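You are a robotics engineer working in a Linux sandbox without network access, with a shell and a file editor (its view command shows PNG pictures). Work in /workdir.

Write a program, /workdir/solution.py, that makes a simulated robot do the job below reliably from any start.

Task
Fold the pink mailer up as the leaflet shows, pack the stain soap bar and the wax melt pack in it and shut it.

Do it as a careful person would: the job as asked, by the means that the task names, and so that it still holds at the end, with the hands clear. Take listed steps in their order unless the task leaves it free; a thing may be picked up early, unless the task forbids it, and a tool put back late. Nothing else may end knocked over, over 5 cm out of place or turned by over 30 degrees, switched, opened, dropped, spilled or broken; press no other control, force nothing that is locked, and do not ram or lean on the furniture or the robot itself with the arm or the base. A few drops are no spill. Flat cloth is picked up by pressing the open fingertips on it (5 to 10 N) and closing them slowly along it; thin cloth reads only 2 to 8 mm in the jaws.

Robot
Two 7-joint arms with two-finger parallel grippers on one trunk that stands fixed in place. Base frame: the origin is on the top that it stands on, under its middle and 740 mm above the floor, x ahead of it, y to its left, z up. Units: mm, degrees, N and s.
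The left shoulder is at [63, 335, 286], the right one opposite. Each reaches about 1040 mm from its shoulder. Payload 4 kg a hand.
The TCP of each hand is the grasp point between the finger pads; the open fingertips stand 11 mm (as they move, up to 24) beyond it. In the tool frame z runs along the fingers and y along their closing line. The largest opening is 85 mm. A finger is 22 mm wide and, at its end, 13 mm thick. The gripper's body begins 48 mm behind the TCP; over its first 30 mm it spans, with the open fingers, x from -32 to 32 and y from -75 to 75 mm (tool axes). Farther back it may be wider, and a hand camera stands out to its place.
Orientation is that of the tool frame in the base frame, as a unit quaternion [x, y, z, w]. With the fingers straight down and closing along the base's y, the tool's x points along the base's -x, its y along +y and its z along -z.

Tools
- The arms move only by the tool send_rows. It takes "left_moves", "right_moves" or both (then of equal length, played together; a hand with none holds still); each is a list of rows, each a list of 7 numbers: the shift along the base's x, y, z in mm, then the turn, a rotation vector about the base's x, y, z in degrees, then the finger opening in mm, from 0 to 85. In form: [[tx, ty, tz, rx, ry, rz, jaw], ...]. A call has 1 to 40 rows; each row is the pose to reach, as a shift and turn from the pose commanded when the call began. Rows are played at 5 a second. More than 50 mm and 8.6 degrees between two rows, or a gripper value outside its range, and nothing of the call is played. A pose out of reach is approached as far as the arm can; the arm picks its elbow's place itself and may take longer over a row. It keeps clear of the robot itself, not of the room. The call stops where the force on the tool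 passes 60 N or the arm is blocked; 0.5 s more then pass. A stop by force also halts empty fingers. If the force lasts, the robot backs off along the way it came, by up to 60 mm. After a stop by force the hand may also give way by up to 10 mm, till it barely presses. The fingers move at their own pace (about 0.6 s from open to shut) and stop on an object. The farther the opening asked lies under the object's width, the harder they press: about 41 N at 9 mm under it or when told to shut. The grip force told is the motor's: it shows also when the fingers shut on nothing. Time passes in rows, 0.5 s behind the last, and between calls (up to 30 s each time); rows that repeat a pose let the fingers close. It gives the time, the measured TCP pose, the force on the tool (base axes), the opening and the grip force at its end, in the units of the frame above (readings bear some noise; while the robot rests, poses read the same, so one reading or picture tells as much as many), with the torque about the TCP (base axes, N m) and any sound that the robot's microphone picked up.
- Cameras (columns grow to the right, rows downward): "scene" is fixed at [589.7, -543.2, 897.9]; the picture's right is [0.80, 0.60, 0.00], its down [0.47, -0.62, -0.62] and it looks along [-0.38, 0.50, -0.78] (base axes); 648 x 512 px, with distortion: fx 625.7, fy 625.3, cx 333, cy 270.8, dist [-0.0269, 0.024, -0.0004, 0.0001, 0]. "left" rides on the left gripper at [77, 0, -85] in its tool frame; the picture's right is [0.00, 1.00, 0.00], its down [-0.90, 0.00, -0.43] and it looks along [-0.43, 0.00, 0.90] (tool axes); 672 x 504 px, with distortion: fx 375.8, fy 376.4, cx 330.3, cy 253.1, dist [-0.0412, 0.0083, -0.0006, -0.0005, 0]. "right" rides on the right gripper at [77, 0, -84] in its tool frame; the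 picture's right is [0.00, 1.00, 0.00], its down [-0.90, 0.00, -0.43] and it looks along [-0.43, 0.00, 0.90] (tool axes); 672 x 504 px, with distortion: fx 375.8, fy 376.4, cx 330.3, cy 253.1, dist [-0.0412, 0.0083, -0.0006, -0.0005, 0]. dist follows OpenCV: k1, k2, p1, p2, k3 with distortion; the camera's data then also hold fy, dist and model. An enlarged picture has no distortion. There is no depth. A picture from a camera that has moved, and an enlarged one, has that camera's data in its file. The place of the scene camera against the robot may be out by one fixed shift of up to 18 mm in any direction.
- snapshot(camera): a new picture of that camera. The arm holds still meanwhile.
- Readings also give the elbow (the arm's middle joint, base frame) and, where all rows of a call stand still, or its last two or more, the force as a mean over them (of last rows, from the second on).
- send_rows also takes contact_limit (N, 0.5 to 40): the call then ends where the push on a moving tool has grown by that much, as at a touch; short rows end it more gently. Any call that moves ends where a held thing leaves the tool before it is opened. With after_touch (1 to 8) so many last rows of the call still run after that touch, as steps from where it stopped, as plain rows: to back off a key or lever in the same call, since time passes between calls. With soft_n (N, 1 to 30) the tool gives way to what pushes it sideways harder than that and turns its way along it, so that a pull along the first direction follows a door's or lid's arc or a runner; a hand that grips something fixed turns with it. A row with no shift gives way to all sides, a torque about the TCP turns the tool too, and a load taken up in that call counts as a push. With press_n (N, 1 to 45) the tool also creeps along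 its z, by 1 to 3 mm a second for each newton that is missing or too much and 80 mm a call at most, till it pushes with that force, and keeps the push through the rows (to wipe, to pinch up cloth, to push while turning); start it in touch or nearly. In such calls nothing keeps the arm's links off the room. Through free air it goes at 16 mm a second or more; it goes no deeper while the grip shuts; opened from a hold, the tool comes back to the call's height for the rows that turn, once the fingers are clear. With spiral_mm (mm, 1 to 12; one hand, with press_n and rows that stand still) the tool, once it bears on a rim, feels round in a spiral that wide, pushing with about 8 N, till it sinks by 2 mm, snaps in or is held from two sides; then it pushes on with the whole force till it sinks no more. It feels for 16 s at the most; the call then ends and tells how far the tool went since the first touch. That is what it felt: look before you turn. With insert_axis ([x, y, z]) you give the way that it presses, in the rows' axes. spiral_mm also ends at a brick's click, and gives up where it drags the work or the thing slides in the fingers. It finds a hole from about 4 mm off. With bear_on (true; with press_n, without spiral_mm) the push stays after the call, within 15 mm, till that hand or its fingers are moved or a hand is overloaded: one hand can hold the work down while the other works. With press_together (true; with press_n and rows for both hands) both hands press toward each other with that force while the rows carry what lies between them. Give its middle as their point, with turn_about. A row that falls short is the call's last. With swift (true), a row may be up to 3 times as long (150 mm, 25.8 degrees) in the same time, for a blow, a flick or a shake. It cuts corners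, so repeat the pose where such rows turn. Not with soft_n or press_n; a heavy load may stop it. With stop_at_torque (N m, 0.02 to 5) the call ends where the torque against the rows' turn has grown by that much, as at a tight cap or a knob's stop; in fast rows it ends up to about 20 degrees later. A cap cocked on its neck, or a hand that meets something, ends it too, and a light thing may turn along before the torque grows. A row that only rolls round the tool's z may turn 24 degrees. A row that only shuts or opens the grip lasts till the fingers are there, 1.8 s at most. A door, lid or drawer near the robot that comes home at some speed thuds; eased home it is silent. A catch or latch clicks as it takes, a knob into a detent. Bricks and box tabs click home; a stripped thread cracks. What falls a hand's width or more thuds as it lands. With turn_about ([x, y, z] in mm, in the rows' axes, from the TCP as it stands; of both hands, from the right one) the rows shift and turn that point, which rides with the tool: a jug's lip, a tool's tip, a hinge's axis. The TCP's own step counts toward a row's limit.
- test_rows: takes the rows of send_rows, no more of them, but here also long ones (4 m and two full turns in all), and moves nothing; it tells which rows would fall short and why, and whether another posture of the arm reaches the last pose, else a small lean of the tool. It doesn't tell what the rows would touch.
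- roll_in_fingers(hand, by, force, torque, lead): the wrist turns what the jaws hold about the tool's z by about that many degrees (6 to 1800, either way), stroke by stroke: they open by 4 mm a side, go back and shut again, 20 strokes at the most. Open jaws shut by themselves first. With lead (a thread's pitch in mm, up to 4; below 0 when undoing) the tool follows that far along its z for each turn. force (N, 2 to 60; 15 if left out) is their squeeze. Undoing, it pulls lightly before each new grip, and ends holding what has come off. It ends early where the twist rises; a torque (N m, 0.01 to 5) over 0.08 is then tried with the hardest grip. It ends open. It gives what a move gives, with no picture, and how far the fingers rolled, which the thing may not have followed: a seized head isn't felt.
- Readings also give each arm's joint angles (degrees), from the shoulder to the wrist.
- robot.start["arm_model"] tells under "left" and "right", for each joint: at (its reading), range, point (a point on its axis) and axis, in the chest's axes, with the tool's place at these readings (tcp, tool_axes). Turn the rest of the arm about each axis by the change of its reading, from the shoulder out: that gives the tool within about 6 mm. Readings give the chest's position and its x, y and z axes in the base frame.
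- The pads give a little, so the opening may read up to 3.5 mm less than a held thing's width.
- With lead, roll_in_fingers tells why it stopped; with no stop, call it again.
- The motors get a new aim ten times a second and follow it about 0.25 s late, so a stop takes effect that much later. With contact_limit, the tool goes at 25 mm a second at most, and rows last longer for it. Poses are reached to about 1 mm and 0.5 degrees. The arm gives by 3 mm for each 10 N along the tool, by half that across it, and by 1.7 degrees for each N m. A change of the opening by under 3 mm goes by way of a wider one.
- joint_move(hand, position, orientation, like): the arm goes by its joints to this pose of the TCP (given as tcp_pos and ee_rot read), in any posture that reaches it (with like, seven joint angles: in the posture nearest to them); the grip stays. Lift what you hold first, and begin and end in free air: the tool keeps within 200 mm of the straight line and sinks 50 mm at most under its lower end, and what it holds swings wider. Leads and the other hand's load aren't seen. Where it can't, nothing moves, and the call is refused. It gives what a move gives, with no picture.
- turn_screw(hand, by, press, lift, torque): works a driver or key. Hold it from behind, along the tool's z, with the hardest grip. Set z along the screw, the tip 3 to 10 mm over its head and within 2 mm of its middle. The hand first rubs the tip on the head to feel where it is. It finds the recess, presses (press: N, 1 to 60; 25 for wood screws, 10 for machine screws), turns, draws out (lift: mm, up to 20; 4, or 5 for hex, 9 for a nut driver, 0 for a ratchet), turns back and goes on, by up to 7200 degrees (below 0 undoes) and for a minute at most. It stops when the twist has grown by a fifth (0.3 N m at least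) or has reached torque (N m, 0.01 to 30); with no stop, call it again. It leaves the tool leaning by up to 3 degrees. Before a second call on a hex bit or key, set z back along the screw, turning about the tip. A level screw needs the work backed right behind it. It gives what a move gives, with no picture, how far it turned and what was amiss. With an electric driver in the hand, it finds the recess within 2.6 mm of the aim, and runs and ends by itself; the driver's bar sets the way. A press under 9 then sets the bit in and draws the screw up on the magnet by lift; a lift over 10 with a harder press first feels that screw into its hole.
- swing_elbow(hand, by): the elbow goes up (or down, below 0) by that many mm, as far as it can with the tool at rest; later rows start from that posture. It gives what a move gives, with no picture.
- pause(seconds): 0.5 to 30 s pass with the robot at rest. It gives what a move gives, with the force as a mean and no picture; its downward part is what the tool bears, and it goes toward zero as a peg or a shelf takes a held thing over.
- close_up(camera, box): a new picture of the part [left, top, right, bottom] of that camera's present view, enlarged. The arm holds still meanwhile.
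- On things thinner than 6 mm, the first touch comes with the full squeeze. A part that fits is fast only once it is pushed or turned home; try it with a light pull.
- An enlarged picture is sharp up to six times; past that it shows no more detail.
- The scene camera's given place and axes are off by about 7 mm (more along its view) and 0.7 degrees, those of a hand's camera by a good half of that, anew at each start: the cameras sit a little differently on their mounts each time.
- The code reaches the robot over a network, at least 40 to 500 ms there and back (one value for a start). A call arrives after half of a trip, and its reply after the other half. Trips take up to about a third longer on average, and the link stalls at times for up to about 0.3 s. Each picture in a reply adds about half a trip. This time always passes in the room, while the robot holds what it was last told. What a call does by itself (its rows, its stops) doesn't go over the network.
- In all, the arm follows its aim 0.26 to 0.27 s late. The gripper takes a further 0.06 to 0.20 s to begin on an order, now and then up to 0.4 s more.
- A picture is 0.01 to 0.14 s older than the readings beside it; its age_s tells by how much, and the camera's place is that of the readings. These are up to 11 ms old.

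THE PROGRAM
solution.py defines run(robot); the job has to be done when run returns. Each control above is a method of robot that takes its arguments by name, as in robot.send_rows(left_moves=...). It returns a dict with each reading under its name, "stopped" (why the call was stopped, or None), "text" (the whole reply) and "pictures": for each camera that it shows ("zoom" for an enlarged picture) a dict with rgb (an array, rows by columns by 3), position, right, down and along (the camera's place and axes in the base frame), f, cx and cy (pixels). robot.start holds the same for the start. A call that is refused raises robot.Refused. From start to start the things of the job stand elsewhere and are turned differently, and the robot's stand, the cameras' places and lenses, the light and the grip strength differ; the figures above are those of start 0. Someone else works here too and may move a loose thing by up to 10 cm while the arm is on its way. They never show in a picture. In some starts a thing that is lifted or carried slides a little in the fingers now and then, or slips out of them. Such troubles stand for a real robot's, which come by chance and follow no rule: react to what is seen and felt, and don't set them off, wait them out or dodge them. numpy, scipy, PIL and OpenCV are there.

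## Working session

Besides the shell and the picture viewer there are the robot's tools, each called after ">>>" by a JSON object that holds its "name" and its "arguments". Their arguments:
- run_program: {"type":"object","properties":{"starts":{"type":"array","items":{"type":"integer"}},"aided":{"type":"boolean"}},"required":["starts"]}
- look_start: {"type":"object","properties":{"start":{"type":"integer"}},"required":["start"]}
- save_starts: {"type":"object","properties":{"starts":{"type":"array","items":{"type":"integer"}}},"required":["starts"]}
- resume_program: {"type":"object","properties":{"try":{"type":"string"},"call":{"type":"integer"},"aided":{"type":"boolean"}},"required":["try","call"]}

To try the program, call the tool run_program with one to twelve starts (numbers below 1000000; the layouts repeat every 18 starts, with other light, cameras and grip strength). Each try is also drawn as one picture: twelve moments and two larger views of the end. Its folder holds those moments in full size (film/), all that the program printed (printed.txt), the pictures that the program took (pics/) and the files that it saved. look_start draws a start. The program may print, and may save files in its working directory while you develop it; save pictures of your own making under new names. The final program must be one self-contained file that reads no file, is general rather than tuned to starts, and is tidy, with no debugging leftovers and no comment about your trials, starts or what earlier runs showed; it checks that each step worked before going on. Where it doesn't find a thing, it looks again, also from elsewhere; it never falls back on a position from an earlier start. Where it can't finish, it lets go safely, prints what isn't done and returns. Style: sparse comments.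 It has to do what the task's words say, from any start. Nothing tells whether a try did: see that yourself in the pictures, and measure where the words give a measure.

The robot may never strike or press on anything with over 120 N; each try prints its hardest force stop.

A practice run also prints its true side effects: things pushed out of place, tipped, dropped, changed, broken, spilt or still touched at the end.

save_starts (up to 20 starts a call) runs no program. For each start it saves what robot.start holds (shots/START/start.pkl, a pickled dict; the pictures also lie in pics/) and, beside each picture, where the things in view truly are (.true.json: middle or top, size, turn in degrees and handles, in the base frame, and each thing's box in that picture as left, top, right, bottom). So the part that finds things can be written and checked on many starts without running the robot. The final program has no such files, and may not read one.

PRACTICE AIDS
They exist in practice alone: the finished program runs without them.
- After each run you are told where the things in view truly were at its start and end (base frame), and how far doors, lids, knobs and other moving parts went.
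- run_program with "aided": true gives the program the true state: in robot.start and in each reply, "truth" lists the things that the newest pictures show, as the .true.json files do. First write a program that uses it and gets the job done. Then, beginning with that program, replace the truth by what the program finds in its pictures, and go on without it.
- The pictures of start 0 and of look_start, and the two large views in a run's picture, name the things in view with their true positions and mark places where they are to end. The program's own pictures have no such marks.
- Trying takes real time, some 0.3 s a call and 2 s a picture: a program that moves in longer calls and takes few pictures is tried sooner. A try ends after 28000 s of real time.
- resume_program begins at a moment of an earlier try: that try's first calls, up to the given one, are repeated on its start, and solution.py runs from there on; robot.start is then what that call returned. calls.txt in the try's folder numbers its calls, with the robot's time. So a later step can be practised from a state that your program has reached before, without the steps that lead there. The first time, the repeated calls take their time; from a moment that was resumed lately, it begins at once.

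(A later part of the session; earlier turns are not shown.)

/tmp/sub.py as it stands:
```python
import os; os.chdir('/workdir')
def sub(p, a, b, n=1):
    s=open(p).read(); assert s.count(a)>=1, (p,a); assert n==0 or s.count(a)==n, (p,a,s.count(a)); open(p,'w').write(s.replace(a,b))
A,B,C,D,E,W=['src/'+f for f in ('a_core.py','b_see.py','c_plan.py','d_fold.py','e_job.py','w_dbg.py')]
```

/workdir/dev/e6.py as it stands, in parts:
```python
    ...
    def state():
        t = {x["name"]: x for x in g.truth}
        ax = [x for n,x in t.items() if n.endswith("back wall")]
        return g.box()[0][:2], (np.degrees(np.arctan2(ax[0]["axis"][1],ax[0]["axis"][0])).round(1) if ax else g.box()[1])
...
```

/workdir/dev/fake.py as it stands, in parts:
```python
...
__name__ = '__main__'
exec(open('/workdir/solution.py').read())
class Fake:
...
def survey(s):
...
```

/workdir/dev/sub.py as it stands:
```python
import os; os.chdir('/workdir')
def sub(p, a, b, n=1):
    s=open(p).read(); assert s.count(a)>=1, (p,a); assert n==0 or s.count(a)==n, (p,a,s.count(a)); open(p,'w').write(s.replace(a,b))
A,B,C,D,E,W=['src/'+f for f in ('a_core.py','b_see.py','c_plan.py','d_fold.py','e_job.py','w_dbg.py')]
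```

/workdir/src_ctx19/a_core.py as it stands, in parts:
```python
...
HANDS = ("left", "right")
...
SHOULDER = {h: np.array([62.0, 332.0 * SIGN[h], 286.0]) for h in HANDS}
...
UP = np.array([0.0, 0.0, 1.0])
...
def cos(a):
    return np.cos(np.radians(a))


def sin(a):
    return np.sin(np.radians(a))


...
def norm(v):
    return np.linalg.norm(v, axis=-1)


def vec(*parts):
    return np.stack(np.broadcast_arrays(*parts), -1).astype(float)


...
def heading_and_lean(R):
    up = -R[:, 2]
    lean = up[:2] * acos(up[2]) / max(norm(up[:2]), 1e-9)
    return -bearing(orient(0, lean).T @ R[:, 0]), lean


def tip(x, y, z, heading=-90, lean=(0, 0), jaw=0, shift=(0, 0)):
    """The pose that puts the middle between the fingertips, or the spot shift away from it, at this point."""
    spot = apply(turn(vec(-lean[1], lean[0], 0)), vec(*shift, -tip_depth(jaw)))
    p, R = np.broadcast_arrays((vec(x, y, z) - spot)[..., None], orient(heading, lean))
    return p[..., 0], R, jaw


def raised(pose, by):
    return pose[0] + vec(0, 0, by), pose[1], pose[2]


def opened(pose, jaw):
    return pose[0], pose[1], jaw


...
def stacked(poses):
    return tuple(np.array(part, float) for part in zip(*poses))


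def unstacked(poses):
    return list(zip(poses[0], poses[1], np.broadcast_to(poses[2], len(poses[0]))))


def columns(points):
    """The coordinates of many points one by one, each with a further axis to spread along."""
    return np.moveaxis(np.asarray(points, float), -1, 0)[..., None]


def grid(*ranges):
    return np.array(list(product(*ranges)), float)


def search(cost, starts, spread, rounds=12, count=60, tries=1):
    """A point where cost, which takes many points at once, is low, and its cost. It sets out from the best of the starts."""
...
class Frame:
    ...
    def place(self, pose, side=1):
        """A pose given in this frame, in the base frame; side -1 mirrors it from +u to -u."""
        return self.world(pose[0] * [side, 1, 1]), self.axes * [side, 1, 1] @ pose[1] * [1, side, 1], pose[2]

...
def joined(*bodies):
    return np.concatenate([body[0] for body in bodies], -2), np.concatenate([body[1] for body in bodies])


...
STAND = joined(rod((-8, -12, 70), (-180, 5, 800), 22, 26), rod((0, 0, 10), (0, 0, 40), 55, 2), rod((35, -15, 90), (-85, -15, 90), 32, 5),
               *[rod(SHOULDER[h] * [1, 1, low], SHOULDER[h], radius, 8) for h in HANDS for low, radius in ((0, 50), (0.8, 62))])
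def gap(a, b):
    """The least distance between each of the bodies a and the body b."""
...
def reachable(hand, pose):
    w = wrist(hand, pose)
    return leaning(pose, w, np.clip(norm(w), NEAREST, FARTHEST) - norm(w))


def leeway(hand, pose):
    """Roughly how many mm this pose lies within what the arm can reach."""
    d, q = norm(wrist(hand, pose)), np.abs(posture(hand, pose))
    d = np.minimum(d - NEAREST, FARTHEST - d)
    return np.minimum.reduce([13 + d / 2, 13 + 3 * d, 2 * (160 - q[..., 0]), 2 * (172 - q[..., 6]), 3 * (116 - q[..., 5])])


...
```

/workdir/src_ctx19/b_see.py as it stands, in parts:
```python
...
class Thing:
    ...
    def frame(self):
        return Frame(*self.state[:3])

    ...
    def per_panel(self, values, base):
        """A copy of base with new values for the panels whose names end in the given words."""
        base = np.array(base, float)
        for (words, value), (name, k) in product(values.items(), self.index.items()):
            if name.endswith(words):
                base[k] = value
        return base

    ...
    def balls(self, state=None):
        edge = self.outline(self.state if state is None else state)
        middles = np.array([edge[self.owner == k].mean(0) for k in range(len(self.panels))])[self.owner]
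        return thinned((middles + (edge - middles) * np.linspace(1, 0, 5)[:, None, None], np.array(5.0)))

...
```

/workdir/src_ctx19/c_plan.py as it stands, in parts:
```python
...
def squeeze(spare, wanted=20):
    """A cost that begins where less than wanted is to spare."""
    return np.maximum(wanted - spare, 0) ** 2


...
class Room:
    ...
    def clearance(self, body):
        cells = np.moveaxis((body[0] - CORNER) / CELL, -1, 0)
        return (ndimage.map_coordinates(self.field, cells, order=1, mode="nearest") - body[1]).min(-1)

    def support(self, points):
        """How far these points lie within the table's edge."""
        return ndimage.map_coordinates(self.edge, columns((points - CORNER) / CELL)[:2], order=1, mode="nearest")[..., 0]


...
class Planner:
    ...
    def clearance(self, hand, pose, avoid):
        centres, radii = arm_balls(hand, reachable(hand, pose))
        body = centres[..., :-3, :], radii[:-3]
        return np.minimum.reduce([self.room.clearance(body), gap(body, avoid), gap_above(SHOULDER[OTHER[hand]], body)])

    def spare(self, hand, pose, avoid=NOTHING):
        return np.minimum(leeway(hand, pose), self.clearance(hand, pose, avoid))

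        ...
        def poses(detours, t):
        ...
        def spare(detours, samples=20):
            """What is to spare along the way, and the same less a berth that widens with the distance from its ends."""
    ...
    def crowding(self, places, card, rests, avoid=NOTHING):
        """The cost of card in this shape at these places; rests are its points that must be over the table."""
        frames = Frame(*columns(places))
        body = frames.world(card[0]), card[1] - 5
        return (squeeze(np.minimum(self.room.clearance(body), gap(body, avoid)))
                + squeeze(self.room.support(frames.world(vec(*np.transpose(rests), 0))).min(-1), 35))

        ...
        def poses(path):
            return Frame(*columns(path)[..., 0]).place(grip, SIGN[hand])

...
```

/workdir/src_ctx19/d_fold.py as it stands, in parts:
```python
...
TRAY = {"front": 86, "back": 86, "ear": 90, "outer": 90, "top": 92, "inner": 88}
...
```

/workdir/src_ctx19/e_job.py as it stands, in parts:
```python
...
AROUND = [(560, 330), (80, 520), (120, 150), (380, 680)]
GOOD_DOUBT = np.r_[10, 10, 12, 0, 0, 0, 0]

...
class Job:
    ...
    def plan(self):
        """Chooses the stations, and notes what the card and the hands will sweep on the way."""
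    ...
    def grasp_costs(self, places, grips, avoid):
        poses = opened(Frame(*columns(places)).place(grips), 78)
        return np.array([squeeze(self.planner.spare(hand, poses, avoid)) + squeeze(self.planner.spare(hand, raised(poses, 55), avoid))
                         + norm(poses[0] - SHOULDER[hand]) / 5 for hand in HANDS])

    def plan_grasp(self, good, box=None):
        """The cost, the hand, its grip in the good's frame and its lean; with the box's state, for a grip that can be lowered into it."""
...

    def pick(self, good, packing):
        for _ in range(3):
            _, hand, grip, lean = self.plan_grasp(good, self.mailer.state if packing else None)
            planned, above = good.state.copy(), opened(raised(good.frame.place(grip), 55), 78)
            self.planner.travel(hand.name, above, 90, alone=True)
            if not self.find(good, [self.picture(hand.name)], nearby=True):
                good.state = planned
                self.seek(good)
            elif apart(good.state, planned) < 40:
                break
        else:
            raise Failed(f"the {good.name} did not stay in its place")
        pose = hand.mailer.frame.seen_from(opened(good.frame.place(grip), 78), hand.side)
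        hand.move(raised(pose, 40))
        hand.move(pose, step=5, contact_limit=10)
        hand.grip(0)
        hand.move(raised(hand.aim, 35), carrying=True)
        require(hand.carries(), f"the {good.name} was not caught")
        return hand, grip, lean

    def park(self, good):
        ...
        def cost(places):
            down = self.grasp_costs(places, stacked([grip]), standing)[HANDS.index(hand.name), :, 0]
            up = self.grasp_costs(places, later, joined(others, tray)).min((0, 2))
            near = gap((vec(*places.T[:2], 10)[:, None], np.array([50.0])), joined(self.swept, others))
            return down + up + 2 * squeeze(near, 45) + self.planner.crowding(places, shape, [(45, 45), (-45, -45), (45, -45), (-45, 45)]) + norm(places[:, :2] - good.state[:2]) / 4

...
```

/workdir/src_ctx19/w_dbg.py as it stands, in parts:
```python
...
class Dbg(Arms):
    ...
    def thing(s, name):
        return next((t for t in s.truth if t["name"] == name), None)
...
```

```bash
cd /workdir && sed -n 1,125p src/d_*.py; echo -----; cat src/w_*.py
```

```text
# ---------------------------------------------------------------- folding

LID_HINGE = np.array([0, 60, 63.5])
FLAP_HINGE = LID_HINGE + 115 * UP
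LOOKOUT = tip(190, -25, 120, -90, (8, -10))
BESIDE = tip(215, 0, 135, -90, (20, -5), 55)
STRIP_HOLD = tip(182, 0, 3, -90, (8, -6))
FLOOR_HOLD = tip(45, -2, 3, -90, (12, -8))
INNER_HOLD = tip(40, 5, 3, -90, (2, -22))
BACK_HOLD = tip(55, 95, 3, 100, (12, 22))
BACK_CLEAR = tip(110, 120, 40, 100, (12, 22))
WALL_HOLD = tip(95, 0, 68, -90, (6, -25))
SEAT_HOLD = tip(91, 0, 68, -90, (6, -25))
CORNER_HOLD = tip(95, -35, 68, -90, (8, -30))


class Hand:
    """One hand at the mailer. Its poses are in the mailer's frame, with u counted toward the hand's own side."""

    def __init__(self, name, planner):
        self.name, self.side, self.planner, self.arms, self.mailer = name, SIGN[name], planner, planner.arms, planner.mailer
        self.other, self.hold, self.strain = None, None, np.zeros(3)

    def world(self, pose):
        return reachable(self.name, self.mailer.frame.place(pose, self.side))

    @property
    def aim(self):
        return self.mailer.frame.seen_from(self.arms.aim[self.name], self.side)

    @property
    def pose(self):
        return self.mailer.frame.seen_from(self.arms.pose(self.name), self.side)

    @property
    def force(self):
        return self.arms.force(self.name) @ self.mailer.frame.axes * [self.side, 1, 1]

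    def move(self, *poses, **options):
        trouble = self.planner.go({self.name: [self.world(p) for p in poses]}, **options)
        require(not trouble, f"the {self.name} hand was stopped ({trouble})")

    def travel(self, pose, height, **options):
        self.planner.travel(self.name, self.world(pose), height, **options)

    def grip(self, jaw):
        self.move(opened(self.aim, jaw), rest=1)

    def pinches(self):
        return 1.5 < self.pose[2] < 7

    def carries(self):
        return 43 < self.pose[2] < 57

    def idle(self):
        empty = self.pose[2] < 1.5 or self.arms.state[self.name + "_grasp_force"] < 5
        return empty and not self.hold and gap(hand_balls(self.arms.pose(self.name)), self.mailer.balls()) > 10

    def bear(self, pose, force, height=100, pull=(0, 0)):
        """Comes down on the card at this pose and keeps pressing, and pulling along it by that many newtons."""
        press = dict(rest=2, press_n=force, bear_on=True, insert_axis=[0, 0, -1])
        if self.hold is pose:
            return
        if self.hold:
            self.lift()
        self.travel(raised(pose, 12), height)
        self.planner.raise_elbow(self.name)
        self.hold = pose
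        self.move(raised(pose, -force / 4), step=7, rest=1)
        require(self.force[2] > 5, f"the {self.name} hand missed what it was to hold down")
        self.move(self.aim, **press)
        missing = np.array(pull) + self.force[:2]
        if norm(missing) > 3:
            p, R, jaw = self.aim
            self.strain = np.array([*np.clip(0.75 * missing, -8, 8), 0])
            self.move((p + self.strain, R, jaw), step=3, **press)

    def lift(self, by=30):
        """Ends a hold and takes the hand's aim from where it then rests."""
        p, R, jaw = self.aim
        slack, self.strain, self.hold = (p - self.strain, R, jaw), np.zeros(3), None
        self.move(slack, raised(slack, 12), raised(slack, 14 + by), step=20, rest=1)
        self.arms.aim[self.name] = opened(self.arms.pose(self.name), jaw)


def table_poses(rows):
    return [tip(u, v, z, heading, lean) for u, v, z, heading, *lean in rows]


def lift_edge(hand, at, length, height, pushes):
    """Lifts a flat flap by pushing on its edge; tells whether that was felt to the end. at(d, z) puts the finger d out from its crease."""
    def arc(*steps):
        return [at((length - overlap * share) * cos(a), (length - overlap * share) * sin(a)) for a, share in steps]

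    outward = at(1, 0)[0] - at(0, 0)[0]
    for wanted in pushes:
        hand.travel(raised(at(length + 9, 0), 14), height)
        hand.move(at(length + 9, -3), at(length - 6, -3), step=6, rest=2)
        give, push = (hand.pose[0] - hand.aim[0]) @ outward, hand.force @ outward
        require(push > 2.5 and give < 14, "the finger did not meet the edge of the card")
        length += give - 6
        overlap = np.clip(wanted * give / push, 4, 17)
        hand.move(at(length - 0.7 * overlap, -3), *arc((0, 0.7), (3, 0.75), (8, 0.88), (14, 1), (22, 1)), step=6, rest=1)
        if hand.force @ outward > 2.5:
            break
        height = 30
    else:
        raise Failed("the finger slid off the edge of the card")
    hand.move(*arc((32, 0.95), (44, 0.8), (56, 0.55)), step=14)
    felt = hand.force @ outward > 2.5
    hand.move(at(length - 10, length), at(length + 6, length))
    return felt


def push_over(hand, at, length, past):
    """Gets under a lifted flap and bends it past upright."""
    hand.travel(at(length + 6, 2), length)
    stroke = ((length - 8, 2), (length - 14, 10), (38, 24), (28, 34), (18, 31), (4, 28), (-past, 26))
    hand.move(*[at(d, z) for d, z in stroke], step=10, rest=1)
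    hand.move(at(47, 40), at(47, 90))


def pinch_wall(hand, at, height, alone=False):
    """Shuts the fingers on a half raised wall so that it comes upright. at(d, z, jaw) puts them d out from its crease."""
    hand.travel(at(14, 12, 70), height, alone=alone)
-----
import pickle
from PIL import Image


SHORT = {"front wall": "F", "back wall": "B", "left front ear": "lfe", "right front ear": "rfe", "left back ear": "lbe", "right back ear": "rbe",
         "left outer wall": "lo", "right outer wall": "ro", "left wall top": "lt", "right wall top": "rt", "left inner wall": "li", "right inner wall": "ri",
         "left lid wing": "lw", "right lid wing": "rw", "lid": "L", "tuck flap": "T"}


class Dbg(Arms):
    def __init__(s, robot):
        s.log = open("log.txt", "w"); s.calls = RESUME["call"] if RESUME else 0; s.truth = robot.start.get("truth"); s.scene = robot.start["pictures"].get("scene") if "pictures" in robot.start else None
        s.last = {}; s.F = None
        super().__init__(robot)
    def say(s, *a):
        print(*a, file=s.log); s.log.flush()
    def call(s, name, **kw):
        before = s.state; r = super().call(name, **kw)
        if name != "test_rows": s.calls += 1
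        if name in ("joint_move", "swing_elbow"): s.say(f"   elbow {kw['hand'][0]} t{r['clock']:.0f}", [round(a) for a in r[kw['hand'] + '_joint angles']], r["stopped"] or "", "swing" * (name == "swing_elbow"), *re.findall(r".*leant.*", r["text"]),
            f"moved {norm(np.array(r[kw['hand'] + '_tcp_pos']) - before[kw['hand'] + '_tcp_pos']):.1f}")
        if "truth" in r: s.truth = r["truth"]
        s.reply = r
        for l in r.get('text','').split('\n'):
            if re.search('heard', l) and 'clock' in r.get('text', ''): s.say('   SOUND', s.calls, l)
        return r
    def go(s, paths, *a, **kw):
        t = super().go(paths, *a, **kw); r = s.state
        F = s.frame() if s.truth else Frame(0, 0, 0)
        for h, p in paths.items():
            pos, R, _ = s.pose(h); tp = F.local(pos + R[:, 2] * tip_depth(s.pose(h)[2]))
            s.say(f"#{s.calls} t{r['clock']:.0f} {h[0]} tip{tp.round().astype(int).tolist()} e{((pos - p[-1][0]) @ F.axes).round(1).tolist()} F{(s.force(h) @ F.axes).round(1).tolist()} w{r[h+'_grip_width']} q{[round(a) for a in r[h+'_joint angles']]}".replace(", ", ","), s.changes())
        extra = [l[:170] for l in r["text"].split("\n") if not l.startswith(("left_", "right_", "clock", "chest", "stops so far", "heard")) and "joints allow" not in l and l.strip()]
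        if extra: s.say("   ", extra)
        return t
    def angles(s):
        return {SHORT.get(t["name"][12:], t["name"][12:]): t["now"] for t in s.truth or [] if "now" in t}
    def changes(s):
        a = s.angles(); c = {k: v for k, v in a.items() if abs(v - s.last.get(k, 0)) > 1.5}; s.last.update(c)
        return " ".join(f"{k}={v:.0f}" for k, v in c.items())
    def thing(s, name):
        return next((t for t in s.truth if t["name"] == name), None)
    def frame(s):
        t = {x["name"].replace("pink mailer ", ""): x for x in s.truth}
        if "pink mailer" not in t: return s.F or Frame(0, 0, 0)
        known = {"front wall": (0, -59), "back wall": (0, 59), "left outer wall": (-98, 0), "right outer wall": (98, 0)}
        c, yaw = np.array([*t["pink mailer"]["centre"][:2], 0.0]), t["pink mailer"]["yaw"]
        ax = [bearing(t[n]["axis"]) + d for n, d in (("back wall", 0), ("front wall", 180), ("left outer wall", -90), ("right outer wall", 90)) if n in t]
        if ax: yaw = yaw + 0.5 * np.mean(wrap(np.array(ax) - yaw))
        cs = [c] + [np.array([*t[n]["pivot"][:2], 0]) - rotz(yaw) @ np.array([*k, 0]) for n, k in known.items() if n in t]
        s.F = Frame(*np.mean(cs, 0)[:2], yaw)
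        return s.F


import time, traceback, os
Arms, _Job = Dbg, Job
ABBR = lambda k: "".join(w[0] for w in k.split()).replace("f", "T") if k == "flap" else {"front": "F", "back": "B", "lid": "L"}.get(k) or {"l": "r", "r": "l"}[k[0]] + "".join(w[0] for w in k.split()[1:])


def _overlay(E, things, P):
    im = P.rgb.copy()
    for thing in things:
        px = P.project(thing.outline(thing.state, P.position), E.mount(P))[0]
        for q in np.clip(px, -999, 9999): cv2.circle(im, tuple(np.int32(q)), 0, (255, 255, 255))
        e = E.edges(thing, P, 3)
        if e:
            for k, n, o in zip(e[0], e[1], e[3]): cv2.circle(im, tuple(np.int32(px[k] * 8)), 12, (0, 255, 0) if np.isfinite(o) else (0, 0, 255), -1, shift=3)
    return cv2.resize(im, (560, 420), interpolation=cv2.INTER_AREA)


class Job(_Job):
    def __init__(s, robot):
        super().__init__(robot); s.say = s.arms.say; s.count = 0; s.leaders = []; s.depth = 0; refine = s.eyes.refine; route = s.planner.route
        def logged(thing, pictures, doubt, calibrate=False):
            q, left = refine(thing, pictures, doubt, calibrate); g = s.arms; e = ""
            if g.truth and g.thing(thing.name):
                t = g.thing(thing.name); F = g.frame() if thing is s.mailer else Frame(*t["centre"][:2], t["yaw"])
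                e = f"err{F.local(thing.frame.origin)[:2].round(1).tolist()} {wrap(2 * (thing.state[2] - F.yaw)) / 2:.1f} tilt{t.get('tilt')}"
            tr = g.angles() if g.truth else {}
            folds = " ".join(f"{ABBR(k)}={thing[k]:.0f}" + (f"/{tr[ABBR(k)]:.0f}" if ABBR(k) in tr else "") for k in list(thing.index)[1:] if doubt[thing.index[k]] > 5) if thing is s.mailer else ""
            s.say(f"  == #{g.calls} {thing.colour} {thing.state[:3].round().astype(int).tolist()} q{q:.2f} s{left[:2].max():.1f} {e} {folds}".replace(", ", ","))
            if pictures: cv2.imwrite(f"fit_{g.calls:03d}_{thing.colour}.jpg", np.hstack([_overlay(s.eyes, [thing], P) for P in pictures[-3:]])[..., ::-1])
            if q < 0.75 and not calibrate: pickle.dump((thing.state, doubt, s.eyes.mounts, [{k: v for k, v in vars(P).items() if k != "fields"} for P in pictures[-3:]]), open(f"bad_{g.calls:03d}.pkl", "wb"))
            return q, left
        def routed(hand, goal, height, avoid, load=None):
            t = time.process_time(); path, free = route(hand, goal, height, avoid, load); t = time.process_time() - t
            sp = s.planner.spare(hand, stacked(path[:-1]), avoid)
            if t > 0.2 or sp.min() < 0 or not free: s.say(f"   route {hand[0]} {free} spare {sp[0]:.0f} {sp.min():.0f} {sp[-1]:.0f} rows {len(path)} top {max(p[0][2] for p in path):.0f} cpu {t:.1f}")
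            return path, free
        s.eyes.refine, s.planner.route = logged, routed
    def keep(s):
        d = {k: getattr(s, k) for k in ("stations", "swept")}
        d.update(states=[t.state for t in (s.mailer, *s.goods)], mounts=s.eyes.mounts, carrier=s.carrier and (s.carrier[0].name, s.carrier[1]), creased=[h.name for h in s.creased], packed=len(s.packed),
                 holds=[(next((k for k, v in globals().items() if v is h.hold and k.endswith("_HOLD")), None), h.strain) for h in s.hands], aim=s.arms.aim)
        d.update(count=s.count, leaders=s.leaders, call=s.arms.calls)
        pickle.dump(d, open(f"state_{s.arms.calls:03d}.pkl", "wb"))
    def survey(s):
        if not RESUME: return super().survey()
        d = RESUME; s.planner.room = Room.__new__(Room); s.planner.room.edge, s.planner.room.field = np.float32(d["edge"]), np.float32(d["field"])
        for t, st in zip((s.mailer, *s.goods), d["states"]): t.state = st
        named = dict(zip(HANDS, s.hands)); s.stations, s.swept, s.eyes.mounts, s.arms.aim = d["stations"], d["swept"], d["mounts"], d["aim"]
        s.carrier, s.creased = d["carrier"] and (named[d["carrier"][0]], d["carrier"][1]), {named[h] for h in d["creased"]}
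        for h, (hold, strain) in zip(s.hands, d["holds"]): h.hold, h.strain = hold and globals()[hold], strain
    def skipping(s):
        s.count += 1
        return RESUME and s.count < RESUME["count"]
    def leader(s, step, place=None):
        if s.depth or place is not None: return super().leader(step, place)
        h = s.hands[RESUME["leaders"][len(s.leaders)]] if RESUME and len(s.leaders) < len(RESUME["leaders"]) else super().leader(step)
        s.leaders = s.leaders + [s.hands.index(h)]; return h
    def plan(s):
        if RESUME: return
        r = s.planner.room; pickle.dump((r.edge, np.float16(r.field), [t.state for t in (s.mailer, *s.goods)], s.arms.aim), open("room.pkl", "wb"))
        t = time.process_time(); super().plan()
        s.say("PLAN cpu", round(t), round(time.process_time() - t), {k: (v.round().tolist(), round(float(s.station_cost(k)([v])[0]))) for k, v in s.stations.items()})
    def look(s, *a):
        r = super().look(*a); s.looks = getattr(s, "looks", 0) + 1
        if EXERCISE and s.looks % 7 == int(s.mailer.state[0]) % 7:
            s.say("VIEWS", s.arms.calls, [h.name for h in s.hands if h.idle()]); s.views(2 + s.looks % 2)
        return r
    def let_go(s, **k):
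        s.say("LETGO", s.arms.calls, traceback.format_exc().strip().split("Failed: ")[-1][:100], re.findall(r", in (\w+)", traceback.format_exc())[2:]); super().let_go(**k)
    def fold(s, step, folds, slack, *args):
        def logged(*a):
            s.say("######", step.__name__, [getattr(h, 'name', h) for h in a], s.arms.calls); s.keep(); step(*a)
        if not s.skipping(): s.depth = 1; super().fold(logged, folds, slack, *args); s.depth = 0; s.ended(step)
    def handle(s, step, good):
        def logged(g):
            s.say("######", step.__name__, g.name, s.arms.calls); s.keep(); step(g)
        if not s.skipping(): s.depth = 1; super().handle(logged, good); s.depth = 0; s.ended(step)
    def ended(s, step):
        if step.__name__ == STOP: raise KeyboardInterrupt


def run(robot):
    job, part = Job(robot), None
    try:
        for part in job.steps():
            pass
        print("DONE", job.arms.calls, round(job.arms.state["clock"]), "cpu", round(time.process_time())); job.say("DONE")
    except (Failed, robot.Refused) as trouble:
        job.say("FAILED", trouble); job.let_go(); print(f"Not done from {part} on: {trouble}.")
    except KeyboardInterrupt:
        job.say("STOPPED")
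    except Exception:
        open("crash.txt", "w").write(traceback.format_exc()); job.say("CRASH", traceback.format_exc()[-200:], re.findall(r", in (\w+)", traceback.format_exc())); print("CRASH")


STOP = RESUME = None
EXERCISE = False
```

```bash
cd /workdir && ./b.sh a b c d e w && cp solution.py /tmp/dev_build.py && cp solution_096.py solution.py && sed -i "s#exec(open('/workdir/solution.py').read())#exec(open(os.environ.get('BUILD', '/tmp/dev_build.py')).read())#" dev/fake.py && for f in runs/09[0-5]_*/room.pkl runs/08[5-9]_*/room.pkl; do n=${f#*start}; n=${n%/*}; echo -n "$((n%18)):${f:5:-9} "; done; echo; grep -n "def block" -A12 src/b_see.py; grep -n "def balls" -A6 src/b_see.py; grep -h "purple\|green" runs/095_start163/log.txt | tail -12; python3 - <<'EOF'
import pickle
EOF
```

```text
9:090_start45 6:090_start60 17:090_start71 1:090_start73 6:090_start78 7:090_start79 17:090_start89 1:090_start91 7:090_start97 11:091_start101 14:091_start104 17:091_start107 1:091_start109 6:091_start114 7:091_start115 1:091_start127 7:091_start133 9:091_start99 2:092_start110 3:092_start111 4:092_start112 5:092_start113 17:092_start125 6:092_start132 17:092_start143 1:092_start145 7:092_start151 14:093_start104 3:093_start111 4:093_start112 6:093_start114 6:093_start132 16:093_start160 17:093_start161 1:093_start163 9:093_start99 14:095_start104 3:095_start111 4:095_start112 6:095_start132 17:095_start161 1:095_start163 0:085_start0 1:085_start1 10:085_start10 12:085_start12 3:085_start3 5:085_start5 6:085_start6 7:085_start7 9:085_start9 0:086_start18 5:086_start23 10:086_start28 13:086_start31 16:086_start34 1:086_start37 3:086_start39 7:086_start43 12:086_start48 4:087_start22 6:087_start24 8:087_start26 11:087_start29 15:087_start33 17:087_start35 1:087_start37 7:087_start43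 12:087_start48 17:088_start17 1:088_start19 3:088_start21 6:088_start24 7:088_start25 17:088_start35 1:088_start37 7:088_start43 6:088_start6 0:089_start36 2:089_start38 5:089_start41 6:089_start42 11:089_start47 14:089_start50 17:089_start53 1:089_start55 7:089_start61 
171:def block(name, colour, length, width, height):
172-    a, b = length / 2, width / 2
173-    panels = [("floor", None, None, None, [(a, b), (-a, b), (-a, -b), (a, -b)])]
174-    for s in (1, -1):
175-        panels += [(f"{s} side", "floor", (0, s * b), (s, 0), [(a, s * b), (a, s * (b + height)), (-a, s * (b + height)), (-a, s * b)]),
176-                   (f"{s} end", "floor", (s * a, 0), (0, -s), [(s * a, b), (s * (a + height), b), (s * (a + height), -b), (s * a, -b)])]
177-    thing = Thing(name, colour, panels, 0)
178-    thing.state[3:] = 90
179-    return thing
180-
181-
182-class Eyes:
183-    """Fits things to pictures."""
135:    def balls(self, state=None):
136-        edge = self.outline(self.state if state is None else state)
137-        middles = np.array([edge[self.owner == k].mean(0) for k in range(len(self.panels))])[self.owner]
138-        return thinned((middles + (edge - middles) * np.linspace(1, 0, 5)[:, None, None], np.array(5.0)))
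139-
140-    def paint(self, pixels, size, which=slice(None)):
141-        mask = np.zeros(size[::-1], np.uint8)
  == #66 purple [95,-700,295] q0.00 s10.0 err[668.5,628.9] 63.0 tilt0 
  == #73 purple [12,214,233] q0.98 s0.9 err[-0.8,0.8] 0.9 tilt0 
  == #75 green [218,-492,350] q0.98 s0.5 err[1.5,1.2] -0.1 tilt0 
  == #90 green [150,-495,350] q0.00 s10.0 err[-0.1,1.0] -2.0 tilt0 
  == #90 green [510,-685,315] q0.00 s10.0 err[-383.1,139.0] -37.0 tilt0 
  == #90 green [150,-495,350] q0.00 s10.0 err[-0.1,1.0] -2.0 tilt0 
  == #94 green [150,-493,350] q0.67 s9.9 err[-0.2,-1.1] -1.5 tilt0 
  == #94 green [575,-710,325] q0.00 s10.0 err[-450.9,154.7] -27.0 tilt0 
  == #94 green [150,-493,350] q0.67 s9.9 err[-0.2,-1.1] -1.5 tilt0 
  == #98 green [265,-870,275] q0.00 s10.0  
  == #98 green [515,850,255] q0.00 s10.0  
  == #98 green [520,-835,220] q0.00 s10.0  
```

```bash
cd /workdir && cat > /tmp/edit1.py <<'EOF'
exec(open('/workdir/dev/sub.py').read())
sub(E, '''    def pick(self, good, packing):
        for _ in range(3):
            _, hand, grip, lean = self.plan_grasp(good, self.mailer.state if packing else None)
''', '''    def plan_push(self, good):
        """The cost, the hand, the stroke of its shut fingers against an end or a side of a good, and where that leaves the good."""
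        def strokes(points):
            k, heading, *lean = columns(points)
            k = np.int32(k)
            x, y = columns(good.state[:2] + ways[k, :2] * (far[k] * [0, 0, 0.5, 1, 1] - half[k] - [32, 32, 23, 14, 14])[..., None])[..., 0]
            return tip(x, y, 6 + 15 * sin(norm(vec(*lean))) + np.array([55, 0, 0, 0, 55]), heading, lean)

        def cost(hand, points):
            lean = norm(points[:, 2:])
            return 2 * squeeze(self.planner.spare(hand, strokes(points), standing)).max(-1) + lean ** 2 / 20 + 10 * squeeze(-lean, -42) + ends[np.int32(points[:, 0])]

        way, far = grid(range(0, 360, 90), (60, 90, 120)).T
        ways, half = vec(cos(good.state[2] + way), sin(good.state[2] + way), 0), np.where(way % 180, 25, 44)
        places, standing = good.state[:3] + ways * far[:, None], self.planner.standing(good)
        others, shape = joined(*[thing.balls() for thing in self.planner.things if thing is not good]), good.balls(np.r_[0, 0, 0, good.state[3:]])
        heading, lean = grid((0, 180), (-20, 0, 20)).T
        ends = self.grasp_costs(places, tip(0, 0, 9, heading, (lean, 0), 50), standing).min((0, 2))
        for share in (0.5, 1):
            ends += self.planner.crowding(good.state[:3] + ways * far[:, None] * share, (shape[0] + 12 * UP, shape[1]), CORNERS, others)
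        starts = grid(ends.argsort()[:6], range(0, 360, 60), *[range(-36, 37, 18)] * 2)
        best, least, hand = min([(*search(lambda x: cost(hand, x), starts, (0, 25, 8, 8), tries=2), hand) for hand in HANDS], key=lambda plan: plan[1])
        return least, hand, unstacked(reachable(hand, strokes(best))), places[int(best[0])]

    def pick(self, good, packing):
        for _ in range(3):
            _, hand, grip, lean = self.plan_grasp(good, self.mailer.state if packing else None)
''')
sub(E, "shape, [(45, 45), (-45, -45), (45, -45), (-45, 45)])", "shape, CORNERS)")
sub(E, "GOOD_DOUBT = ", "CORNERS = grid((45, -45), (45, -45))\nGOOD_DOUBT = ")
EOF
python3 /tmp/edit1.py
cat > bd.sh <<'EOF'
#!/bin/bash
cd /workdir; for f in a b c d e w; do cat src/${f}_*.py; echo; echo; done > /tmp/dev_build.py; python3 -m py_compile /tmp/dev_build.py
EOF
chmod +x bd.sh; ./bd.sh
cat > /tmp/t3.py <<'EOF'
import sys
src = open('/workdir/dev/fake.py').read().split("R = Fake(n)")[0]
sys.argv = ['x', '0', '/workdir/runs/089_start36/room.pkl']
exec(src)
R = Fake(n); job = Job(R); job.survey()
job.mailer.state = job.mailer.per_panel(TRAY, np.r_[300, -12, 87, 0 * job.mailer.state[3:]])
g = job.goods[0]
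def show(st):
    g.state[:3] = st
    c, hand, grip, lean = job.plan_grasp(g); cb = job.plan_grasp(g, job.mailer.state)[0]
    pose = opened(g.frame.place(grip), 78); av = job.planner.standing(g)
    t = time.process_time(); pc, h, poses, place = job.plan_push(g); t = time.process_time() - t
    print(np.round(st), f"r {norm(np.array(st[:2]) - SHOULDER['left'][:2]):.0f} grasp {c:.0f} box {cb:.0f} {hand.name[0]} lean {lean} lee {leeway(hand.name, pose):.0f},{leeway(hand.name, raised(pose, 55)):.0f} cl {job.planner.clearance(hand.name, pose, av):.0f},{job.planner.clearance(hand.name, raised(pose, 55), av):.0f}",
          f"| push {pc:.0f} {h[0]}", place.round(), job.planner.spare(h, stacked(poses), av).round(), np.round(heading_and_lean(poses[1][1])[1]), f"{t:.1f}s")
show([0, 258, -45])
rng = np.random.default_rng(1)
for k in range(40):
    a, r, yaw = rng.uniform(-180, 180), rng.uniform(90, 170), rng.uniform(0, 180)
    st = [62 + r * cos(a), 332 + r * sin(a), yaw]
    g.state[:3] = st
    if job.planner.room.support(vec(*st[:2], 0)) < 30 or gap(g.balls(), STAND) < -3: continue
    show(st)
EOF
time python3 /tmp/t3.py
```

```text
[  0 258 -45] r 97 grasp 1373 box 2660 l lean 35.0 lee 3,14 cl -4,-5 | push 4713 r [ 85. 173. -45.] [-28. -28.   9.  -3.  27.] [ 27. -33.] 0.6s
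[228. 344.  26.] r 166 grasp 62 box 62 l lean 20.0 lee 29,35 cl 57,45 | push 62 r [201. 398.  26.] [49. 53. 38. 23. 20.] [-1. -4.] 0.6s
[136. 198.  55.] r 153 grasp 118 box 118 r lean 20.0 lee 110,105 cl 50,44 | push 100 r [ 66. 100.  55.] [22. 21. 29. 49. 37.] [-0. -0.] 0.6s
[158. 303.  73.] r 101 grasp 1479 box 3091 l lean 35.0 lee -7,8 cl -4,-5 | push 73 r [122. 189.  73.] [20. 23. 20. 22. 21.] [10. -7.] 0.6s
[ 30. 226. 135.] r 111 grasp 87 box 153 l lean 35.0 lee 21,23 cl 20,19 | push 298 l [ 72. 183. 135.] [12. 12. 27. 46. 37.] [ 17. -39.] 0.6s
[ 86. 206. 177.] r 129 grasp 124 box 124 r lean 25.0 lee 91,88 cl 20,21 | push 123 r [146. 202. 177.] [20. 25. 21. 21. 21.] [ 7. -3.] 0.6s
[ 79. 231. 175.] r 103 grasp 514 box 1104 l lean 35.0 lee 20,22 cl 7,6 | push 108 r [169. 222. 175.] [20. 20. 24. 27. 20.] [ 15. -22.] 0.6s
[161. 342. 112.] r 99 grasp 658 box 1295 l lean 35.0 lee 19,21 cl 4,4 | push 164 r [206. 231. 112.] [20. 20. 20. 55. 56.] [ 23. -15.] 0.6s
[154. 393. 151.] r 111 grasp 88 box 191 l lean 35.0 lee 21,23 cl 20,19 | push 126 l [233. 350. 151.] [19. 19. 34. 51. 49.] [34.  9.] 0.5s
[193. 340. 136.] r 131 grasp 73 box 92 l lean 30.0 lee 26,30 cl 48,47 | push 76 r [235. 383. 136.] [20. 20. 34. 27. 24.] [13. -8.] 0.6s
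[-31. 207. 123.] r 156 grasp 138 box 226 l lean 35.0 lee 32,34 cl 15,15 | push 2311 r [ 19. 240. 123.] [ 8.  8. 26. 22. 26.] [ 38. -19.] 0.6s
[ 27. 242. 154.] r 97 grasp 1384 box 2695 l lean 35.0 lee 2,14 cl -4,-5 | push 808 r [ 81. 216. 154.] [ 3.  3.  4.  4. 24.] [ 29. -30.] 0.6s
[ 31. 194. 145.] r 141 grasp 77 box 117 l lean 30.0 lee 18,22 cl 41,41 | push 98 r [ 80. 160. 145.] [20. 20. 28. 45. 45.] [ 21. -15.] 0.6s
[ 58. 181.  38.] r 151 grasp 147 box 393 r lean 0.0 lee 89,89 cl 39,29 | push 107 r [113. 110.  38.] [20. 20. 53. 45. 41.] [ 4. -8.] 0.6s
[  1. 229.  57.] r 120 grasp 1085 box 5263 r lean 0.0 lee 40,43 cl -2,1 | push 727 r [ 51. 196.  57.] [ 4.  4. 14.  4. 38.] [ 33. -23.] 0.7s
[100. 429.  71.] r 104 grasp 3962 box 9852 l lean 25.0 lee 15,20 cl -25,-22 | push 2205 r [213. 391.  71.] [-11. -11.   8.  13.  13.] [ 38. -18.] 0.6s
[135. 220.  35.] r 133 grasp 156 box 236 l lean 35.0 lee 18,20 cl 23,23 | push 63 r [233. 290.  35.] [41. 42. 24. 20. 20.] [-0. -0.] 0.6s
[ 94. 427.  68.] r 100 grasp 4300 box 8618 l lean 25.0 lee 8,18 cl -26,-25 | push 2697 r [205. 381.  68.] [-14. -14.  -5.  28.  27.] [ 37. -22.] 0.6s
[188. 264.  82.] r 143 grasp 155 box 257 l lean 35.0 lee 18,21 cl 33,29 | push 117 r [175. 175.  82.] [21. 25. 21. 41. 42.] [-0. -0.] 0.6s
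real	0m17.538s
user	0m14.113s
sys	0m2.710s
```

```bash
cd /workdir && cat > /tmp/t4.py <<'EOF'
import sys
src = open('/workdir/dev/fake.py').read().split("R = Fake(n)")[0]
sys.argv = ['x', '0', '/workdir/runs/089_start36/room.pkl']
exec(src)
R = Fake(n); job = Job(R); job.survey()
job.mailer.state = job.mailer.per_panel(TRAY, np.r_[300, -12, 87, 0 * job.mailer.state[3:]])
g = job.goods[0]
def ext(leans, alongs, yaws, asides=(-8, 0, 8)):
    way, lean, aside, along, dy = grid((0, 180), leans, asides, alongs, yaws).T
    h = way + dy
    grips = tip(along, 0, 9 + np.abs(aside) / 3, h, (lean * cos(h) - aside * sin(h), lean * sin(h) + aside * cos(h)), 50)
    av = job.planner.standing(g)
    costs = job.grasp_costs(g.state[:3], grips, av) + (lean - 18) ** 2 / 10 + aside ** 2 + 3 * np.abs(along) + dy ** 2 / 2
    h, k = np.unravel_index(costs.argmin(), costs.shape)
    return round(costs[h, k]), HANDS[h][0], int(lean[k]), int(aside[k]), int(along[k] * cos(way[k])), int(dy[k])
def show(st):
    g.state[:3] = st
    c = job.plan_grasp(g)[0]
    if c < 500: return [c] * 5
    a, b, d = ext(range(-30, 36, 5), (-28, 0, 28), [0]), ext(range(-45, 51, 5), (-28, 0, 28), [0]), ext(range(-45, 51, 5), (-28, 0, 28), [-18, 0, 18])
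    pc = job.plan_push(g)
    print(np.round(st), f"r {norm(np.array(st[:2]) - SHOULDER['left'][:2]):.0f} gap {gap(g.balls(), STAND):.0f} grasp {c:.0f}", a, b, d, 'push', round(pc[0]), pc[1][0])
    return c, a[0], b[0], d[0], pc[0]
show([0, 258, -45])
rng = np.random.default_rng(1); out = []
for k in range(170):
    a, r, yaw = rng.uniform(-180, 180), rng.uniform(85, 150), rng.uniform(0, 180)
    st = [62 + r * cos(a), 332 + r * sin(a), yaw]
    g.state[:3] = st
    if job.planner.room.support(vec(*st[:2], 0)) < 30 or gap(g.balls(), STAND) < 5: continue
    out.append(show(st))
out = np.array(out); print(len(out), (out < 800).mean(0), (out[:, [2, 4]].min(1) < 800).mean(), (out[:, [3, 4]].min(1) < 800).mean())
EOF
time python3 /tmp/t4.py
```

```text
[  0 258 -45] r 97 gap 16 grasp 1373 (436, 'l', 35, -8, 28, 0) (411, 'l', 45, -8, 28, 0) (332, 'l', 35, 0, 28, -18) push 4713 r
[152. 305.  73.] r 94 gap 14 grasp 2277 (789, 'l', 35, -8, 28, 0) (698, 'l', 50, -8, 28, 0) (414, 'l', 40, 0, 28, -18) push 115 l
[ 78. 238. 175.] r 95 gap 12 grasp 980 (193, 'l', 35, 0, 28, 0) (193, 'l', 35, 0, 28, 0) (193, 'l', 35, 0, 28, 0) push 120 r
[154. 341. 112.] r 93 gap 9 grasp 1127 (206, 'l', 35, 0, 28, 0) (206, 'l', 35, 0, 28, 0) (206, 'l', 35, 0, 28, 0) push 177 l
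[ 29. 248. 154.] r 90 gap 11 grasp 1971 (679, 'l', 35, -8, 28, 0) (679, 'l', 35, -8, 28, 0) (371, 'l', 35, 0, 28, -18) push 875 r
[  6. 238.  57.] r 109 gap 12 grasp 1162 (1162, 'r', 5, 8, 0, 0) (1162, 'r', 5, 8, 0, 0) (795, 'r', 25, 8, -28, 18) push 691 r
[ 20. 230.  42.] r 111 gap 6 grasp 523 (479, 'r', -5, 8, 28, 0) (479, 'r', -5, 8, 28, 0) (447, 'r', 25, 8, -28, 18) push 176 r
[ -7. 261. 101.] r 99 gap 5 grasp 816 (240, 'l', 30, 8, 28, 0) (240, 'l', 30, 8, 28, 0) (240, 'l', 30, 8, 28, 0) push 3071 r
[ -5. 235.  26.] r 118 gap 14 grasp 914 (914, 'r', -5, 8, 0, 0) (914, 'r', -5, 8, 0, 0) (550, 'r', 25, -8, -28, -18) push 605 l
[ 83. 433.  24.] r 103 gap 11 grasp 1795 (510, 'l', 35, -8, 28, 0) (492, 'l', 45, -8, 28, 0) (360, 'l', 35, 0, 28, -18) push 4699 l
[-12. 251.  61.] r 110 gap 10 grasp 3512 (3426, 'r', 30, 8, -28, 0) (3426, 'r', 30, 8, -28, 0) (2196, 'l', 40, 8, -28, 18) push 2700 r
[151. 448.  63.] r 147 gap 47 grasp 735 (735, 'l', 15, -8, 0, 0) (735, 'l', 15, -8, 0, 0) (374, 'l', 45, -8, 0, -18) push 138 l
[  9. 228.  68.] r 117 gap 19 grasp 605 (605, 'r', 10, 8, 0, 0) (605, 'r', 10, 8, 0, 0) (383, 'r', 30, 8, 0, 18) push 383 r
[  1. 236.  79.] r 114 gap 15 grasp 816 (524, 'r', 25, 8, 28, 0) (524, 'r', 25, 8, 28, 0) (330, 'l', 35, 8, 0, 18) push 834 r
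[136. 413. 122.] r 110 gap 26 grasp 2108 (1320, 'r', 35, 8, 28, 0) (1031, 'l', 50, 8, 28, 0) (581, 'l', 45, 8, 28, 18) push 323 l
[112. 462.  64.] r 139 gap 41 grasp 3895 (3895, 'l', 30, -8, 0, 0) (3895, 'l', 30, -8, 0, 0) (2252, 'l', 50, -8, -28, -18) push 3521 r
[125. 414. 128.] r 103 gap 20 grasp 2616 (1572, 'l', 35, 8, 28, 0) (1307, 'l', 50, 8, 28, 0) (719, 'l', 50, 8, 28, 18) push 1103 r
[109. 435.  75.] r 114 gap 15 grasp 3467 (3467, 'l', 20, -8, 0, 0) (3467, 'l', 20, -8, 0, 0) (1769, 'l', 50, -8, -28, -18) push 1897 l
[ 89. 433.  92.] r 105 gap 8 grasp 5531 (5519, 'r', -20, -8, 28, 0) (5519, 'r', -20, -8, 28, 0) (2230, 'r', 35, 8, -28, 18) push 2916 l
[ -7. 220.  71.] r 132 gap 32 grasp 1266 (1095, 'r', 25, 8, 28, 0) (1095, 'r', 25, 8, 28, 0) (562, 'l', 35, 8, 0, 18) push 1139 r
[ 95. 460. 145.] r 132 gap 45 grasp 1608 (1021, 'l', 35, 8, 28, 0) (403, 'l', 40, 8, 28, 0) (327, 'l', 45, 0, 0, 18) push 5314 l
77 [0.77922078 0.87012987 0.88311688 0.94805195 0.85714286] 0.922077922077922 0.948051948051948
real	0m18.401s
user	0m17.815s
sys	0m0.812s
```

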